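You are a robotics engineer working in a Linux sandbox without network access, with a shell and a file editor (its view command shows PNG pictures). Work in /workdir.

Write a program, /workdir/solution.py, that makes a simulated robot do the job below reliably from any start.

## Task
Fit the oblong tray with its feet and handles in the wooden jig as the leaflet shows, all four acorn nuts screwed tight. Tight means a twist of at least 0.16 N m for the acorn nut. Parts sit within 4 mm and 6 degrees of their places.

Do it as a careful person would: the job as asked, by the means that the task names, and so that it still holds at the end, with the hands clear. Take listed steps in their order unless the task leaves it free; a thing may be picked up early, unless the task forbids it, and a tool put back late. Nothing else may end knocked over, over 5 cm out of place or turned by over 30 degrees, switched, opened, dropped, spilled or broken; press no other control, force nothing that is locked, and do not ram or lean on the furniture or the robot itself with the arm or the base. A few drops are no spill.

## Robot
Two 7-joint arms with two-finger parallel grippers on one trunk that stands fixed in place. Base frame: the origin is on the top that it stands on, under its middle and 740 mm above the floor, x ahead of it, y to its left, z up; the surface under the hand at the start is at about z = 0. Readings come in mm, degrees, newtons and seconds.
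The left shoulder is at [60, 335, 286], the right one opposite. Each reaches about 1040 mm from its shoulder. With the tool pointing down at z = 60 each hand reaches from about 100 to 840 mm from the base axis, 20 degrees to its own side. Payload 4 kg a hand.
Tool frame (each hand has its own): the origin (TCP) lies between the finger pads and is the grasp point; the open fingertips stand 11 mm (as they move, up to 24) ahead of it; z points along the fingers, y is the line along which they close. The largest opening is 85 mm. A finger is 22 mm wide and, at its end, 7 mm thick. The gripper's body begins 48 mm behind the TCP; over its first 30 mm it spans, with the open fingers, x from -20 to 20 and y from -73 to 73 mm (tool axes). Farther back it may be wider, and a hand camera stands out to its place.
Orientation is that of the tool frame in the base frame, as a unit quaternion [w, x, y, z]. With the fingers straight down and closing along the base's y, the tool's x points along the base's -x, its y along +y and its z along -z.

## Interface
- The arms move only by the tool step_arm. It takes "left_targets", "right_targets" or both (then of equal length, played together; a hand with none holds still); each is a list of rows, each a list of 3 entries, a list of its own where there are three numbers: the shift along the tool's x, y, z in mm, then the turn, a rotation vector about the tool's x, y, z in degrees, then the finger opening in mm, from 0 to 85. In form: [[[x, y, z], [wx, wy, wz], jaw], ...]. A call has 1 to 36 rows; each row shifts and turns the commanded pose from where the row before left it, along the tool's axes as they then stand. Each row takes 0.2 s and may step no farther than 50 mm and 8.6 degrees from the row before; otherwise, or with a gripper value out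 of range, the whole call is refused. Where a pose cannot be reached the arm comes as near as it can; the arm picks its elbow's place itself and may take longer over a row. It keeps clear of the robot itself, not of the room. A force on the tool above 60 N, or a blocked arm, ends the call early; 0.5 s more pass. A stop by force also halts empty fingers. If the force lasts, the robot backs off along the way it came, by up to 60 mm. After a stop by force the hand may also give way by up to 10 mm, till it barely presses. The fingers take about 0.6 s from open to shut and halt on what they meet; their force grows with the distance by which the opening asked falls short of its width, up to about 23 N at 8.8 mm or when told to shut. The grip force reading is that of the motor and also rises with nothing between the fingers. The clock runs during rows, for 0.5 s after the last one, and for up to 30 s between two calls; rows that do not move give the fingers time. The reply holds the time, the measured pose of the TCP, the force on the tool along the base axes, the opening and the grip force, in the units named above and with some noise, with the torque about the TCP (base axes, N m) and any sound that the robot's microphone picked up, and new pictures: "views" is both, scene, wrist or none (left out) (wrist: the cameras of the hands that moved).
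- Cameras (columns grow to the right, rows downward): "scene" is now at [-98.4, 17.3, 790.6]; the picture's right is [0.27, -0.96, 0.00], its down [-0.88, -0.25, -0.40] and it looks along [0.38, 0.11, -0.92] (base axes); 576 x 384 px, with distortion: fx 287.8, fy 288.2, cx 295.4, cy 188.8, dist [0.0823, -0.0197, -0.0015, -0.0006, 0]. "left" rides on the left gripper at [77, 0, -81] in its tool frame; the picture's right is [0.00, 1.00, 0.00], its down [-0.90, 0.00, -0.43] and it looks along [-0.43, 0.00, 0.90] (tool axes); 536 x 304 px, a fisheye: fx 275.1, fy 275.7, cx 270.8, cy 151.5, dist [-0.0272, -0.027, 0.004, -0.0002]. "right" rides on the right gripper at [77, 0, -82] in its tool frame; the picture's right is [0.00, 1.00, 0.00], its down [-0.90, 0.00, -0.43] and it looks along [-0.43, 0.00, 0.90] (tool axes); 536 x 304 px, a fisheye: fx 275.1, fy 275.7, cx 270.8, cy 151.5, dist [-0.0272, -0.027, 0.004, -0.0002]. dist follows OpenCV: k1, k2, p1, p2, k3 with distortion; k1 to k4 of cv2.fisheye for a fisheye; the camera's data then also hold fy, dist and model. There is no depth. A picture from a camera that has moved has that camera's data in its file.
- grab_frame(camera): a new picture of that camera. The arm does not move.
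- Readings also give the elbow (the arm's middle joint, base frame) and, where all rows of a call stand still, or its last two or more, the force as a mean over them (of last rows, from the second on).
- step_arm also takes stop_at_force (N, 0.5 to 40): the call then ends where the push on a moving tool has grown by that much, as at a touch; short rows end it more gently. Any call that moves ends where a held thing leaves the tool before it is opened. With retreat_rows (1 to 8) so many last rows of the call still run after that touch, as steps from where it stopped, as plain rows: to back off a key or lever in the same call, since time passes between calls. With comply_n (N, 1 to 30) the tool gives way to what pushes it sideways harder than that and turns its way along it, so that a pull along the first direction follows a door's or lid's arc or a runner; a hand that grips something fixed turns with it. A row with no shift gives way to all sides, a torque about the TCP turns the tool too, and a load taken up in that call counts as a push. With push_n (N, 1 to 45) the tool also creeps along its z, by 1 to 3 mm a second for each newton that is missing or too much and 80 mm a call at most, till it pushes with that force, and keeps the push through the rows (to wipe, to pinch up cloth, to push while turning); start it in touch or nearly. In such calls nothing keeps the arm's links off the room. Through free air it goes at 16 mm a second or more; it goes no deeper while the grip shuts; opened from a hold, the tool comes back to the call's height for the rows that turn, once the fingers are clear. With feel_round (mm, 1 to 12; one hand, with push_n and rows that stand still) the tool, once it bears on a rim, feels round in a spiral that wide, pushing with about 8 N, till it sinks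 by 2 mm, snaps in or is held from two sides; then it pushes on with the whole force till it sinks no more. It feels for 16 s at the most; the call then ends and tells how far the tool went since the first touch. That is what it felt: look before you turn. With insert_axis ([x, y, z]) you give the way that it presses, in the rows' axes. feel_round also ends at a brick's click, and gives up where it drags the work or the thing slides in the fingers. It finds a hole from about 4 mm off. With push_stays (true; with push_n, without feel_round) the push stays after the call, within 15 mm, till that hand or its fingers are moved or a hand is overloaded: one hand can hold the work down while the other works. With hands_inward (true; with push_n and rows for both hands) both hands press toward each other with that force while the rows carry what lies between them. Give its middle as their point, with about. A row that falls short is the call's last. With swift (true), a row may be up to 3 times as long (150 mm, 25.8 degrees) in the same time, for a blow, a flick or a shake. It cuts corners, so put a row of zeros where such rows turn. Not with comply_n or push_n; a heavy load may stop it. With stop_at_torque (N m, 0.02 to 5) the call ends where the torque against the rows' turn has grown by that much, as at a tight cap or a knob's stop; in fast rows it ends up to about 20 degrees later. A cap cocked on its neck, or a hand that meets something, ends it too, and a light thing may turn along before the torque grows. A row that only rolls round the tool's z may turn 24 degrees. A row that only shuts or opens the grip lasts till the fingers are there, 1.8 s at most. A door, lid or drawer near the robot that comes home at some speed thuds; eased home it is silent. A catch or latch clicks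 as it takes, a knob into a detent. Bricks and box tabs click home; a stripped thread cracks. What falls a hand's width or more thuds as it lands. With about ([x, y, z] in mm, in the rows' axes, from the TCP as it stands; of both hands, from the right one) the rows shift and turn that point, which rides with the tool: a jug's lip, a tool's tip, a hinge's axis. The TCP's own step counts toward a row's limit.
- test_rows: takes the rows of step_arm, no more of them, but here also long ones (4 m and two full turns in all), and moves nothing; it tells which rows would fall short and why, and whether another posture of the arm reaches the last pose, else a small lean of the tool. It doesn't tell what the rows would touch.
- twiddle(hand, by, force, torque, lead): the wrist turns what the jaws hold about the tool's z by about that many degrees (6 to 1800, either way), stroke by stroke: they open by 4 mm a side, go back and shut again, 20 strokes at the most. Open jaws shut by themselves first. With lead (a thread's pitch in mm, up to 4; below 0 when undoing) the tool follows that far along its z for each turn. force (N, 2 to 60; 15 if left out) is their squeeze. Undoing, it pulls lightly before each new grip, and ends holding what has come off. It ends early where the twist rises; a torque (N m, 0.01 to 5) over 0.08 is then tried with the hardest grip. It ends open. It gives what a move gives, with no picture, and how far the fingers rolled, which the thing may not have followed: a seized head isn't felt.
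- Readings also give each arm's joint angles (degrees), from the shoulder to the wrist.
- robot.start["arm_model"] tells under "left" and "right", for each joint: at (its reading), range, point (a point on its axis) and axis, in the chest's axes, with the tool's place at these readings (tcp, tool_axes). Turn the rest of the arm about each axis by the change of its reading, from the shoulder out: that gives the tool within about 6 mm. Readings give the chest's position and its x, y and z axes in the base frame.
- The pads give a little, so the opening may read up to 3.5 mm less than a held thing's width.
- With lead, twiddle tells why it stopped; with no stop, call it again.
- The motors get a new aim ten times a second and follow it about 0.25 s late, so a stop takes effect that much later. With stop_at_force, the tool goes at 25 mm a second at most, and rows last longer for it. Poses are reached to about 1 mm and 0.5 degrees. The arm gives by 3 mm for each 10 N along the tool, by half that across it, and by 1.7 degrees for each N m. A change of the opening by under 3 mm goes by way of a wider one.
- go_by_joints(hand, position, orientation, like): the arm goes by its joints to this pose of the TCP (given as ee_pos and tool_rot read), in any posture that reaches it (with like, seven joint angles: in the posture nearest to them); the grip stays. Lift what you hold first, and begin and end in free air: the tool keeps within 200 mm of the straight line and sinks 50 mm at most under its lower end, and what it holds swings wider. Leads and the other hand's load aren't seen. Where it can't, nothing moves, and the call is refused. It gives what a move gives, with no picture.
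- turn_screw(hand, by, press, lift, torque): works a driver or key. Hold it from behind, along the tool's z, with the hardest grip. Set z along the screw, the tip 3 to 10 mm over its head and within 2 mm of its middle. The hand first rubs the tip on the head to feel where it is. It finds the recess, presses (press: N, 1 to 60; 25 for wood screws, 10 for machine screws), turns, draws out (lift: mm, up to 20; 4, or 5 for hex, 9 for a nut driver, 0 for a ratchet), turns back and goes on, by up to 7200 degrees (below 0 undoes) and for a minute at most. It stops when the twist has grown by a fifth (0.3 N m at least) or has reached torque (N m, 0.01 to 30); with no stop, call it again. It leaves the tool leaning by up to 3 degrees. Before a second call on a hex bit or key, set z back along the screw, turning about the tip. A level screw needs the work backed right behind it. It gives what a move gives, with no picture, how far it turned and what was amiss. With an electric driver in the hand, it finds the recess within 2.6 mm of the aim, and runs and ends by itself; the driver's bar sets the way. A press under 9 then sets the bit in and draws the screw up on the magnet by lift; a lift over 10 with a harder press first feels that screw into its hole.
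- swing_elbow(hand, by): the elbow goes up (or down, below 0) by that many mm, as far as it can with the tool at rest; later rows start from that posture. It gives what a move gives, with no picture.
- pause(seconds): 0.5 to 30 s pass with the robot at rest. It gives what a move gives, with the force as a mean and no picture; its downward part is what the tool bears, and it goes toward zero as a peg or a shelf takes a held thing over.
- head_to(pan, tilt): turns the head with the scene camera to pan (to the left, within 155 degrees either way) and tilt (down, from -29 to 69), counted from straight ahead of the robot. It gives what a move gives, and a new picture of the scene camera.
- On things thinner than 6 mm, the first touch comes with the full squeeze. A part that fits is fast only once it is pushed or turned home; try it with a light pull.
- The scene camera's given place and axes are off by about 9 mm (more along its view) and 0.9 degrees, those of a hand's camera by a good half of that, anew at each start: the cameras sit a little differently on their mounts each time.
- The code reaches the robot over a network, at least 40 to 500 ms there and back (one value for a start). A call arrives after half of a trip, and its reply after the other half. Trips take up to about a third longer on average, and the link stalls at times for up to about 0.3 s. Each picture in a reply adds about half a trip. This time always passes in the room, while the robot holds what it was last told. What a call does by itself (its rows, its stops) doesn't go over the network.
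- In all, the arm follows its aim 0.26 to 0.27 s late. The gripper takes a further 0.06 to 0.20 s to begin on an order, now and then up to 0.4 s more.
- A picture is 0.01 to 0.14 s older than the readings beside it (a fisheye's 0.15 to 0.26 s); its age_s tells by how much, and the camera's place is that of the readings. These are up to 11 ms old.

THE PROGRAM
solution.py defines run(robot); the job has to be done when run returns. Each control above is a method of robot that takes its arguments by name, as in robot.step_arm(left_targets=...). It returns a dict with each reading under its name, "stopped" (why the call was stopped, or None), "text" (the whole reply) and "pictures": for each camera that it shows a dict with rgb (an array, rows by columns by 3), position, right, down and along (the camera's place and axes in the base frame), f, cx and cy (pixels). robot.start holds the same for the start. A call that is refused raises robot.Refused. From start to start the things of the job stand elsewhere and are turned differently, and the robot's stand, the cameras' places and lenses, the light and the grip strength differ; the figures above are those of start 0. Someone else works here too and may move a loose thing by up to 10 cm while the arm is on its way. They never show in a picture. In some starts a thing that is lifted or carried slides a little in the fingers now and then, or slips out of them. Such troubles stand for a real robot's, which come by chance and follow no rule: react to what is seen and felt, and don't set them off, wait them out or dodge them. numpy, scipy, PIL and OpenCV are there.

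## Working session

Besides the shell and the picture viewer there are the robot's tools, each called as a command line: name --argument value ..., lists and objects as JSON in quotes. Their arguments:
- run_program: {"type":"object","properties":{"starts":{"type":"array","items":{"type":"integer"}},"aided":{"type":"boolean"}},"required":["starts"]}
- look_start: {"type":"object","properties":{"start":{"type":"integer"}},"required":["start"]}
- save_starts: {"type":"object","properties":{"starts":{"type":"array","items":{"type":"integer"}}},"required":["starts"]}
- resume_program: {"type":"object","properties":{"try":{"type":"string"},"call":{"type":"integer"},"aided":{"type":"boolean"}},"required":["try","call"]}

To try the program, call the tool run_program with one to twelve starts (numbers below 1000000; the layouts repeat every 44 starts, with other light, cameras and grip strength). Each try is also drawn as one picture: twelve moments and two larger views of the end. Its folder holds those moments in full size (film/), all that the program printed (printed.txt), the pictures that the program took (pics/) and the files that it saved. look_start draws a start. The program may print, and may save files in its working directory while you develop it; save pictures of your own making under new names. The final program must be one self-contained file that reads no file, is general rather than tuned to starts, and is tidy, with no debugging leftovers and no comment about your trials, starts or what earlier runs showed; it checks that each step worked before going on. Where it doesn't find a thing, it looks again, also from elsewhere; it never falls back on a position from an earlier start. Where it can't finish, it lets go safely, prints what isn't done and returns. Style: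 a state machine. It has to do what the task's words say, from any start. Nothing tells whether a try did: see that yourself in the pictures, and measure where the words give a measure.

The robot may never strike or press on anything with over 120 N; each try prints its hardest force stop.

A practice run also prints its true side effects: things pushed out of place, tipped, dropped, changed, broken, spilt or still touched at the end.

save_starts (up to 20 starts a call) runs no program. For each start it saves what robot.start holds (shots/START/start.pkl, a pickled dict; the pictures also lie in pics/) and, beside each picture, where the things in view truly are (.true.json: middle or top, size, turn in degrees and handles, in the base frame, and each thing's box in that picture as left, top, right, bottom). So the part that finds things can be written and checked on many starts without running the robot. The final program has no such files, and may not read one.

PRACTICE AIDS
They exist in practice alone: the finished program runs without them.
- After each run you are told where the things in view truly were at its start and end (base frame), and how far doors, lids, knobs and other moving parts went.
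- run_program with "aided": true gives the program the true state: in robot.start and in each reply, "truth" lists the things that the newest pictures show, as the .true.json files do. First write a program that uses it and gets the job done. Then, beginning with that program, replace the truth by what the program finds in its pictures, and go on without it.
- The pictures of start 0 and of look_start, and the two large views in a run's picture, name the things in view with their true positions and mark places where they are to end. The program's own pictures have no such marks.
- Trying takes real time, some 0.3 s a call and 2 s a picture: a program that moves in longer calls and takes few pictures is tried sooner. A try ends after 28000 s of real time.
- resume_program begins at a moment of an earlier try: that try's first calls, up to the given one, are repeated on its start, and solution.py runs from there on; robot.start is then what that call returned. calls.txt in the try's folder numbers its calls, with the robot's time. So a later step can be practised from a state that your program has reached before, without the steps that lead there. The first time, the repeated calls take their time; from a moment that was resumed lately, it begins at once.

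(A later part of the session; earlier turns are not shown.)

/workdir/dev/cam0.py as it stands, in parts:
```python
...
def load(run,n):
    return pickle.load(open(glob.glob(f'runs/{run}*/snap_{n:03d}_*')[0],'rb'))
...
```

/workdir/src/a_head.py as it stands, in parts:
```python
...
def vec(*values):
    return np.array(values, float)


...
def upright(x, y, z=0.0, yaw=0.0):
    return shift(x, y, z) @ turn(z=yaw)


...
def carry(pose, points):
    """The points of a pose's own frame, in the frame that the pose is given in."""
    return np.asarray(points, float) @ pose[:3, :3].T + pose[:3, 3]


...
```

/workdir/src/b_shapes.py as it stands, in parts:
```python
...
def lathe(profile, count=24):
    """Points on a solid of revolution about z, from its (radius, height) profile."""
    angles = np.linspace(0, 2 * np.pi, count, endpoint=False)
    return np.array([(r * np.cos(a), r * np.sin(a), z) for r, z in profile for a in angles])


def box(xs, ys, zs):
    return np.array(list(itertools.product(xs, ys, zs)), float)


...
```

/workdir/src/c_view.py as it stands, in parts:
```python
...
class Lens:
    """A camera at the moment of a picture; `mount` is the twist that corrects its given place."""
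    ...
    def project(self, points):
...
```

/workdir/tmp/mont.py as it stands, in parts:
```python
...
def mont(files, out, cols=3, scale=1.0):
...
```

```bash
cd /workdir; tail -n 20 runs/02[456]*/printed.txt | cut -c1-180
```

```text
==> runs/024_start0/printed.txt <==
0 arrive mean [-0.16 -0.21  0.11  0.22 -0.09  0.09] rms [0.86 0.57 0.85 0.27 0.18 0.18] max xy 2.03
1 pause 0 mean [-0.2  -0.23  0.03  0.22 -0.06  0.14] rms [0.62 0.5  0.86 0.25 0.12 0.18] max xy 1.4
1 pause 1 mean [-0.2  -0.23  0.04  0.22 -0.06  0.14] rms [0.62 0.5  0.84 0.25 0.12 0.18] max xy 1.4
1 pause 2 mean [-0.21 -0.23  0.03  0.22 -0.06  0.14] rms [0.64 0.49 0.86 0.25 0.12 0.18] max xy 1.4
1 pause 3 mean [-0.22 -0.23  0.03  0.22 -0.06  0.14] rms [0.65 0.5  0.86 0.25 0.12 0.18] max xy 1.4
1 pause 4 mean [-0.2  -0.23  0.04  0.22 -0.06  0.14] rms [0.63 0.49 0.84 0.25 0.12 0.18] max xy 1.34
2 slow 1 mean [-0.13 -0.07  0.13  0.2  -0.04  0.14] rms [0.31 0.64 0.58 0.23 0.12 0.18] max xy 1.25
3 slow .3 mean [ 0.04 -0.01  0.02  0.21 -0.06  0.13] rms [0.43 0.54 0.84 0.24 0.11 0.19] max xy 1.38
4 slow force mean [ 0.01  0.05 -0.26  0.2  -0.04  0.12] rms [0.51 0.43 0.61 0.23 0.12 0.19] max xy 1.18
5 spiral in mean [ 0.24 -0.22  0.01  0.22 -0.06  0.12] rms [0.51 0.53 0.45 0.25 0.12 0.19] max xy 1.12
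6 pause mean [ 0.26 -0.22  0.04  0.22 -0.06  0.13] rms [0.54 0.53 0.48 0.25 0.12 0.19] max xy 1.22

==> runs/024_start2/printed.txt <==
    {'right hand out of reach, approached as far as the arm can': 'row 7 (row 7: joint 6, 7 at its end (1 is at the shoulder); short by 11.0 mm and 3.0 degrees)'}
0 arrive mean [ 0.01 -1.78 -0.19 -0.17  0.05  0.14] rms [0.69 2.11 0.83 0.26 0.16 0.21] max xy 3.55
1 pause 0 mean [ 0.11 -1.76 -0.19 -0.17  0.04  0.17] rms [0.55 2.05 0.79 0.24 0.13 0.22] max xy 3.28
1 pause 1 mean [ 0.11 -1.77 -0.18 -0.17  0.04  0.17] rms [0.56 2.06 0.78 0.24 0.13 0.22] max xy 3.28
1 pause 2 mean [ 0.1  -1.77 -0.18 -0.17  0.04  0.17] rms [0.55 2.06 0.78 0.24 0.13 0.22] max xy 3.28
1 pause 3 mean [ 0.11 -1.78 -0.18 -0.17  0.04  0.17] rms [0.56 2.06 0.78 0.24 0.13 0.22] max xy 3.28
1 pause 4 mean [ 0.11 -1.78 -0.18 -0.17  0.04  0.17] rms [0.55 2.06 0.78 0.24 0.13 0.22] max xy 3.28
2 slow 1 mean [ 0.04 -1.83  0.08 -0.19  0.05  0.16] rms [0.39 1.94 0.45 0.25 0.12 0.21] max xy 2.92
3 slow .3 mean [ 0.06 -1.76 -0.47 -0.19  0.04  0.17] rms [0.5  1.92 0.73 0.24 0.13 0.22] max xy 2.54
4 slow force mean [ 0.06 -2.1  -0.39 -0.19  0.05  0.16] rms [0.53 2.18 0.58 0.25 0.12 0.21] max xy 3.45
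5 spiral in mean [ 0.17 -2.05 -0.37 -0.18  0.05  0.17] rms [0.61 2.19 0.46 0.24 0.12 0.22] max xy 3.35
6 pause mean [ 0.18 -2.04 -0.36 -0.18  0.05  0.17] rms [0.58 2.19 0.46 0.24 0.12 0.22] max xy 3.35

==> runs/024_start3/printed.txt <==
0 arrive mean [ 0.41 -0.86 -0.08  0.28 -0.15  0.08] rms [1.01 1.21 0.88 0.32 0.21 0.16] max xy 2.91
1 pause 0 mean [ 0.35 -0.79 -0.04  0.28 -0.14  0.11] rms [0.82 1.15 0.93 0.3  0.22 0.18] max xy 2.54
1 pause 1 mean [ 0.34 -0.79 -0.04  0.28 -0.14  0.11] rms [0.81 1.15 0.91 0.3  0.22 0.18] max xy 2.54
1 pause 2 mean [ 0.34 -0.81 -0.03  0.28 -0.14  0.11] rms [0.81 1.15 0.91 0.3  0.22 0.18] max xy 2.54
1 pause 3 mean [ 0.34 -0.79 -0.03  0.28 -0.14  0.11] rms [0.81 1.15 0.91 0.3  0.22 0.18] max xy 2.54
1 pause 4 mean [ 0.35 -0.79 -0.03  0.28 -0.14  0.11] rms [0.81 1.15 0.91 0.3  0.22 0.18] max xy 2.54
2 slow 1 mean [ 0.73 -0.27 -0.82  0.28 -0.13  0.12] rms [0.89 0.35 1.09 0.3  0.2  0.18] max xy 1.64
3 slow .3 mean [ 0.82 -0.21 -0.65  0.29 -0.15  0.11] rms [0.88 0.7  1.02 0.31 0.19 0.18] max xy 1.93
4 slow force mean [ 0.67 -0.09 -0.83  0.28 -0.15  0.12] rms [0.77 0.53 1.07 0.3  0.19 0.18] max xy 1.98
5 spiral in mean [ 0.65 -0.15 -0.61  0.28 -0.17  0.11] rms [0.74 0.57 0.77 0.3  0.22 0.18] max xy 1.43
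6 pause mean [ 0.69 -0.13 -0.58  0.28 -0.19  0.11] rms [0.76 0.52 0.77 0.31 0.24 0.18] max xy 1.43
```

```bash
cd /workdir; for d in runs/02[0-4]*; do echo $d $(stat -c %y $d/solution.py | cut -c12-19) $(stat -c %y $d/printed.txt | cut -c12-19) $(stat -c %y $d/film.png | cut -c12-19) $(stat -c %w $d | cut -c12-19); done; ls -la --time-style=full-iso runs/024_start2 runs/024_start2/film | head -30; nproc; top -bn1 | head -12
```

```text
runs/020_start0 19:08:14 19:16:40 00:00:00 19:08:14
runs/021_start0 19:22:32 19:24:05 00:00:00 19:22:32
runs/022_start0 19:25:19 19:27:11 00:00:00 19:25:19
runs/023_start0 19:28:11 19:28:34 00:00:00 19:28:11
runs/024_start0 19:38:06 19:42:18 00:00:00 19:38:06
runs/024_start2 19:38:06 19:42:50 00:00:00 19:38:06
runs/024_start3 19:38:07 19:42:10 00:00:00 19:38:07
runs/024_start2:
total 1600
drwxr-xr-x  4 agent agent    4096 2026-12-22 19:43:04.233819905 +0000 .
drwxr-xr-x 26 agent agent    4096 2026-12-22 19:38:07.369833237 +0000 ..
-rw-r--r--  1 agent agent    2262 1970-01-01 00:00:00.000000000 +0000 calls.txt
drwxr-xr-x  2 agent agent    4096 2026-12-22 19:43:04.225819905 +0000 film
-rw-r--r--  1 agent agent 1603995 1970-01-01 00:00:00.000000000 +0000 film.png
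drwxr-xr-x  2 agent agent    4096 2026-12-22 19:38:07.145939942 +0000 pics
-rw-r--r--  1 agent agent    1275 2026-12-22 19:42:50.457820524 +0000 printed.txt
-rw-r--r--  1 agent agent    5707 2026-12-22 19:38:06.598187049 +0000 solution.py

runs/024_start2/film:
total 3316
drwxr-xr-x 2 agent agent   4096 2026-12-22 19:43:04.225819905 +0000 .
drwxr-xr-x 4 agent agent   4096 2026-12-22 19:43:04.233819905 +0000 ..
-rw-r--r-- 1 agent agent 305986 1970-01-01 00:00:00.000000000 +0000 00_0s.png
-rw-r--r-- 1 agent agent 278676 1970-01-01 00:00:00.000000000 +0000 01_26s.png
-rw-r--r-- 1 agent agent 277454 1970-01-01 00:00:00.000000000 +0000 02_45s.png
-rw-r--r-- 1 agent agent 273083 1970-01-01 00:00:00.000000000 +0000 03_70s.png
-rw-r--r-- 1 agent agent 276047 1970-01-01 00:00:00.000000000 +0000 04_89s.png
-rw-r--r-- 1 agent agent 274189 1970-01-01 00:00:00.000000000 +0000 05_111s.png
-rw-r--r-- 1 agent agent 276271 1970-01-01 00:00:00.000000000 +0000 06_134s.png
-rw-r--r-- 1 agent agent 279637 1970-01-01 00:00:00.000000000 +0000 07_161s.png
-rw-r--r-- 1 agent agent 272779 1970-01-01 00:00:00.000000000 +0000 08_195s.png
-rw-r--r-- 1 agent agent 275222 1970-01-01 00:00:00.000000000 +0000 09_245s.png
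-rw-r--r-- 1 agent agent 277730 1970-01-01 00:00:00.000000000 +0000 10_288s.png
-rw-r--r-- 1 agent agent 296118 1970-01-01 00:00:00.000000000 +0000 11_325s.png
2
top - 19:43:47 up  2:18,  0 users,  load average: 0.02, 0.02, 0.00
Tasks: 79 total, 1 running, 78 sleep, 0 d-sleep, 0 stopped, 0 zombie
%Cpu(s):  2.4 us,  0.0 sy,  0.0 ni, 97.6 id,  0.0 wa,  0.0 hi,  0.0 si,  0.0 st 
MiB Mem :   3984.8 total,   3788.5 free,    250.9 used,    135.7 buff/cache     
MiB Swap:      0.0 total,      0.0 free,      0.0 used.   3733.8 avail Mem 

  PID USER      PR  NI    VIRT    RES    SHR S  %CPU  %MEM     TIME+ COMMAND
    1 root      10 -10   65448  12908  10008 S   0.0   0.3   0:24.33 process_a+
    2 root      20   0       0      0      0 S   0.0   0.0   0:00.00 kthreadd
    3 root      20   0       0      0      0 S   0.0   0.0   0:00.00 pool_work+
    4 root       0 -20       0      0      0 I   0.0   0.0   0:00.00 kworker/R+
    5 root       0 -20       0      0      0 I   0.0   0.0   0:00.00 kworker/R+
```

```bash
cd /workdir; cat tmp/shape.py | head -40; cat > tmp/leaf.py <<'EOF'
import sys,pickle,numpy as np,cv2,glob,json
exec(open('src/a_head.py').read()); exec(open('src/b_shapes.py').read()); exec(open('src/c_view.py').read())
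sys.path.insert(0,'tmp'); from mont import mont
ML=vec(3.48,-11.03,-11.96,-0.43,-0.5,0.06)
def lines(im,L,P,pairs,col,k):
    for a,b in pairs:
        t=np.linspace(0,1,30)[:,None]; uv=L.project(P[a]*(1-t)+P[b]*t)
        cv2.polylines(im,[np.round(((uv+.5)*k-.5)*16).astype(np.int32)],False,col,1,cv2.LINE_AA,4)
ims=[]
fs=[sorted(glob.glob('runs/021_start0/snap*'))[0],sorted(glob.glob('runs/023_start0/snap*'))[0]]+sorted(glob.glob('runs/003_start0/snap*'))[:2]
pics=[pickle.load(open(f,'rb')) for f in fs]; pics=[p['pic'] if 'pic' in p else p for p in pics]
for p in pics:
    L=Lens(p,ML); k=1.7; im=cv2.resize(p['rgb'][...,::-1],None,fx=k,fy=k,interpolation=cv2.INTER_CUBIC)
    P=carry(upright(717,136,0,-88),[(-210,-96.5,0),(210,-96.5,0),(210,40,265),(-210,40,265),(210,96.5,0),(-210,96.5,0)])
    lines(im,L,P,[(0,1),(1,2),(2,3),(3,0),(1,4),(4,5),(5,0),(2,4),(3,5)],(0,255,0),k)
    P=box((-70,65),(-28,28),(85,115)); lines(im,L,P,[(0,1),(2,3),(4,5),(6,7),(0,2),(1,3),(4,6),(5,7),(0,4),(1,5),(2,6),(3,7)],(0,255,0),k)
    P=lathe([(50,0),(50,45)],16); lines(im,L,P,[(i+o,(i+1)%16+o) for i in range(16) for o in (0,16)],(255,255,0),k)
    P=np.array([(-30,0,115),(-110,0,760.)]); lines(im,L,P,[(0,1)],(0,0,255),k)
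    P=lathe([(46,0),(46,150)],16)+(60,-330,0); lines(im,L,P,[(i+o,(i+1)%16+o) for i in range(16) for o in (0,16)],(255,255,0),k)
    ims.append(im)
mont(ims,'tmp/m.png',2,1)
EOF
python tmp/leaf.py
```

```text
import sys; sys.path[:0]=['dev','tmp']
for f in('a_head','b_shapes','c_view'): exec(open(f'src/{f}.py').read())
from cam0 import load; from mont import mont
CR=np.array([-0.9,0.1,-1.7,-0.28,0.05,-0.3])
def draw(pic,mount,kind,pose,half,k=8):
    L=Lens(pic,mount); c=L.project(carry(pose,np.vstack(SHAPES[kind]))); c=np.round((c.min(0)+c.max(0))/2)
    M=np.array([[k,0,k*(half-c[0])],[0,k,k*(half-c[1])]])
    im=cv2.warpAffine((255*(pic['rgb'][...,::-1]/255.)**.7).astype(np.uint8),M,(2*half*k,2*half*k),flags=cv2.INTER_CUBIC)
    for p in SHAPES[kind]:
        uv=L.project(carry(pose,p))@M[:,:2].T+M[:,2]
        cv2.polylines(im,[cv2.convexHull(np.round(uv).astype(np.int32))],True,(255,255,0),1)
    return im
if __name__=='__main__':
    ims=[draw(load(r,n)['pic'],CR,'foot',upright(*p),55,4) for r,n,p in(('003',13,(526,-305.2,0,-8)),('003',16,(526,-305.2,0,-8)),('003',12,(526,-305.2,0,-8)),('007',12,(526,-305.2,0,-8)))]
    ims+=[draw(load(r,n)['pic'],CR,'nut',upright(*p),55,4) for r,n,p in(('003',16,(520,-187.8,0,-8)),('003',15,(520,-187.8,0,-8)),('007',8,(257,-146,0,-8)),('003',13,(520,-187.8,0,-8)))]
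    mont(ims,'tmp/m.png',4,1)
```

View /workdir/tmp/m.png

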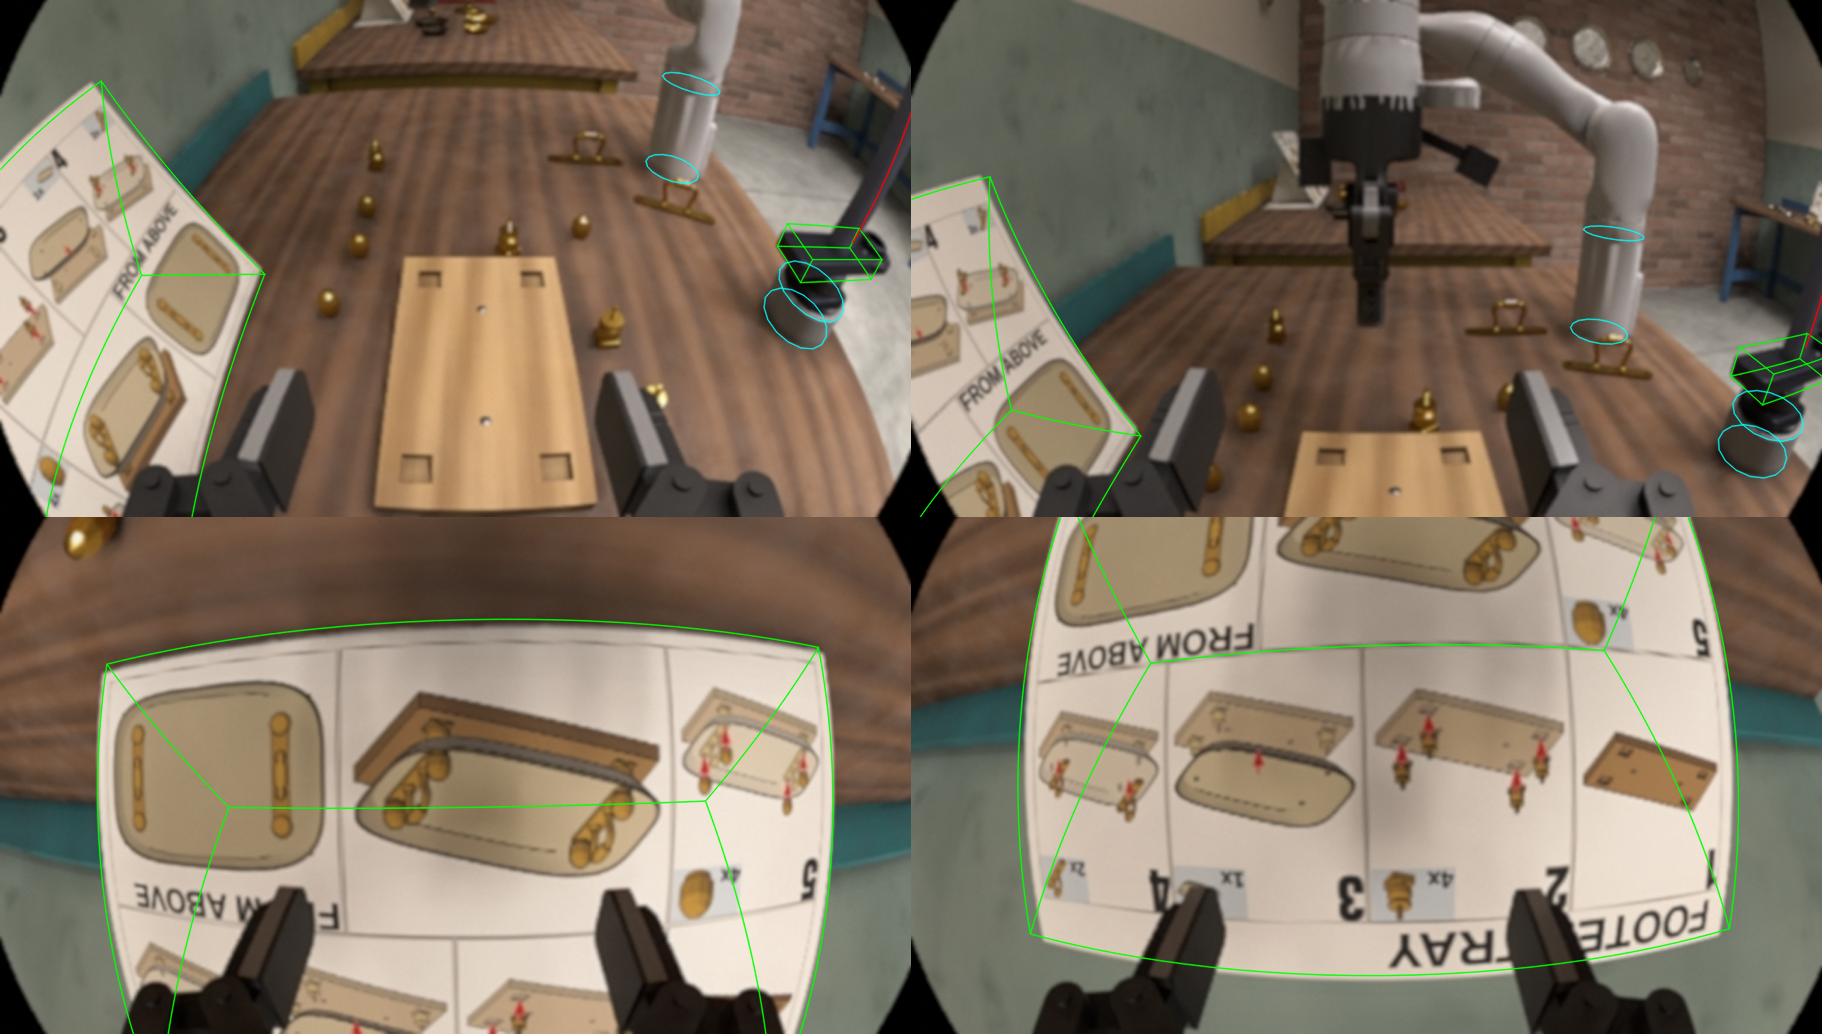

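```bash
cd /workdir && ls && ls src dev tmp runs && wc -l src/* && cat src/a_head.py src/b_shapes.py src/c_view.py
```

```text
dev
pics
runs
shots
solution.py
src
start0
tmp
dev:
cam0.py
e1.py
e10.py
e11.py
e12.py
e13.py
e14.py
e15.py
e16.py
e17.py
e18.py
e19.py
e2.py
e20.py
e21.py
e3.py
e4.py
e5.py
e6.py
e7.py
e8.py
e9.py
lib0.py
lib1.py

runs:
003_start0
004_start0
005_start0
006_start0
007_start0
008_start0
009_start0
010_start0
011_start0
012_start0
013_start0
014_start0
015_start0
016_start0
017_start0
018_start0
019_start0
020_start0
021_start0
022_start0
023_start0
024_start0
024_start2
024_start3

src:
a_head.py
b_shapes.py
c_view.py

tmp:
ba.py
ba2.py
ba3.py
hand.py
lay.py
leaf.py
m.png
m2.png
m3.png
mont.py
r1.py
r2.py
r3.py
r4.py
shape.py
tr1.py
wall.py
  88 src/a_head.py
  50 src/b_shapes.py
  51 src/c_view.py
 189 total
"""Fits the footed tray together in its jig: four feet, the tray, two handles, four acorn nuts.

Lengths are in mm and angles in degrees.  A pose is a 4 x 4 matrix in the base frame.
"""
import itertools
from dataclasses import dataclass, field
from functools import cached_property

import cv2
import numpy as np
from scipy.ndimage import map_coordinates
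from scipy.optimize import least_squares
from scipy.spatial.transform import Rotation


# ---------------------------------------------------------------- poses

def vec(*values):
    return np.array(values, float)


def shift(x=0.0, y=0.0, z=0.0):
    pose = np.eye(4)
    pose[:3, 3] = x, y, z
    return pose


def turn(x=0.0, y=0.0, z=0.0):
    """A turn about the origin, given as a rotation vector."""
    pose = np.eye(4)
    pose[:3, :3] = cv2.Rodrigues(np.radians(vec(x, y, z)))[0]
    return pose


def upright(x, y, z=0.0, yaw=0.0):
    return shift(x, y, z) @ turn(z=yaw)


def inverse(pose):
    result = np.eye(4)
    result[:3, :3] = pose[:3, :3].T
    result[:3, 3] = -pose[:3, :3].T @ pose[:3, 3]
    return result


def carry(pose, points):
    """The points of a pose's own frame, in the frame that the pose is given in."""
    return np.asarray(points, float) @ pose[:3, :3].T + pose[:3, 3]


def nudged(pose, twist):
    """The pose, shifted by twist[:3] and turned about its own origin by twist[3:], on the outer axes."""
    result = turn(*twist[3:]) @ pose
    result[:3, 3] = pose[:3, 3] + twist[:3]
    return result


def twist_between(start, end):
    """The twist that nudges one pose into the other."""
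    rotation = Rotation.from_matrix(end[:3, :3] @ start[:3, :3].T)
    return np.r_[end[:3, 3] - start[:3, 3], rotation.as_rotvec(degrees=True)]


def gap(one, other):
    """How far apart two poses are: distance and angle."""
    twist = twist_between(one, other)
    return np.linalg.norm(twist[:3]), np.linalg.norm(twist[3:])


def place(pose):
    return pose[:3, 3].copy()


def yaw_of(pose):
    return np.degrees(np.arctan2(pose[1, 0], pose[0, 0]))


def tilt_of(pose):
    return np.degrees(np.arccos(np.clip(pose[2, 2], -1, 1)))


def apart(one, other):
    """The level distance between two poses."""
    return np.linalg.norm(one[:2, 3] - other[:2, 3])


def unit(vectors):
    return vectors / (np.linalg.norm(vectors, axis=-1, keepdims=True) + 1e-12)


# ---------------------------------------------------------------- the things of the job

def lathe(profile, count=24):
    """Points on a solid of revolution about z, from its (radius, height) profile."""
    angles = np.linspace(0, 2 * np.pi, count, endpoint=False)
    return np.array([(r * np.cos(a), r * np.sin(a), z) for r, z in profile for a in angles])


def box(xs, ys, zs):
    return np.array(list(itertools.product(xs, ys, zs)), float)


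def oval(half_length, half_width, z, count=96):
    """The tray's outline, a superellipse."""
    angles = np.linspace(0, 2 * np.pi, count, endpoint=False)
    cos, sin = np.cos(angles), np.sin(angles)
    radius = (cos ** 4 + sin ** 4) ** -0.25
    return np.c_[half_length * radius * cos, half_width * radius * sin, np.full(count, float(z))]


def rod(start, end, radius):
    ball = lathe([(radius * np.cos(a), radius * np.sin(a)) for a in np.radians([-70, -35, 0, 35, 70])], 10)
    return np.vstack([ball + start, ball + end])


JIG_HALF = (135.0, 80.0)
JIG_TOP = 18.0
POCKET_HALF = 12.0
POCKET_FLOOR = 11.0
STUD_X, STUD_Y = 102.0, 52.0
STUDS = [(i * STUD_X, j * STUD_Y) for i in (1, -1) for j in (1, -1)]

# Each shape is a list of convex pieces, with the origin in the middle of its underside.
SHAPES = {
    'foot': [box((-11.3, 11.3), (-11.3, 11.3), (0, 7)),
             lathe([(8, 7), (10.5, 10.5), (11.5, 15), (11.2, 19), (9, 22.5), (6.5, 24.5)]),
             lathe([(6.5, 25), (11, 29), (11, 31)]),
             lathe([(2.5, 31), (2.5, 46), (1.7, 47)], 12)],
    'nut': [lathe([(10.5, 0), (11.8, 7), (11.8, 12), (10, 19), (7, 25), (3, 28.3), (0.5, 29)])],
    'handle': [np.vstack([lathe([(10, 0), (10, 3)]) + (0, side * STUD_Y, 0) for side in (1, -1)]),
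               lathe([(5.8, -10), (5.8, 10)])[:, [0, 2, 1]] + (0, 0, 44.5)]
              + [rod((0, side * y0, z0), (0, side * y1, z1), radius)
                 for side in (1, -1)
                 for y0, z0, y1, z1, radius in ((17, 3, 17, 5, 5), (17, 5, 21, 32, 3), (21, 32, 17, 42, 3.5),
                                                (17, 42, 10, 44.5, 4))],
    'tray': [np.vstack([oval(150, 100, 23.3), oval(136, 87, 0)])],
    'jig': [box((-JIG_HALF[0], JIG_HALF[0]), (-JIG_HALF[1], JIG_HALF[1]), (0, JIG_TOP))],
}


# ---------------------------------------------------------------- pictures

class Lens:
    """A camera at the moment of a picture; `mount` is the twist that corrects its given place."""

    def __init__(self, picture, mount=np.zeros(6)):
        left, _, right = np.linalg.svd(np.array([picture[k] for k in ('right', 'down', 'along')], float).T)
        given = shift(*picture['position'])
        given[:3, :3] = left @ right
        self.pose = given @ shift(*mount[:3]) @ turn(*mount[3:])
        self.focal = vec(picture['f'], picture.get('fy', picture['f']))
        self.centre = vec(picture['cx'], picture['cy'])
        self.dist = np.r_[picture.get('dist', []), np.zeros(5)]
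        self.fisheye = picture.get('model') == 'fisheye'
        self.height, self.width = picture['rgb'].shape[:2]

    def project(self, points):
        local = (np.asarray(points, float) - self.pose[:3, 3]) @ self.pose[:3, :3]
        k = self.dist
        if self.fisheye:
            radius = np.hypot(local[..., 0], local[..., 1]) + 1e-9
            angle = np.minimum(np.arctan2(radius, local[..., 2]), 1.4)
            square = angle ** 2
            bent = angle * (1 + square * (k[0] + square * (k[1] + square * (k[2] + square * k[3]))))
            return local[..., :2] * (bent / radius)[..., None] * self.focal + self.centre
        depth = np.maximum(local[..., 2], np.hypot(local[..., 0], local[..., 1]) / 2 + 1e-9)
        x, y = local[..., 0] / depth, local[..., 1] / depth
        square = x * x + y * y
        gain = 1 + square * (k[0] + square * (k[1] + square * k[4]))
        bent = np.stack([x * gain + 2 * k[2] * x * y + k[3] * (square + 2 * x * x),
                         y * gain + 2 * k[3] * x * y + k[2] * (square + 2 * y * y)], -1)
        return bent * self.focal + self.centre

    def rays(self, pixels):
        flat = (np.asarray(pixels, float) - self.centre) / self.focal
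        bent = np.linalg.norm(flat, axis=-1) + 1e-12
        k = self.dist
        terms = k[:4] if self.fisheye else k[[0, 1, 4]]
        plain = bent
        for _ in range(12):
            plain = bent / (1 + sum(term * plain ** (2 * n + 2) for n, term in enumerate(terms)))
        angle = plain if self.fisheye else np.arctan(plain)
        local = np.concatenate([flat * (np.sin(angle) / bent)[..., None], np.cos(angle)[..., None]], -1)
        return local @ self.pose[:3, :3].T

    def on_level(self, pixels, z):
        """Where the pixels' rays meet the level plane at height z."""
        rays = self.rays(pixels)
        return self.pose[:3, 3] + rays * ((z - self.pose[2, 3]) / np.minimum(rays[..., 2], -1e-3))[..., None]
```

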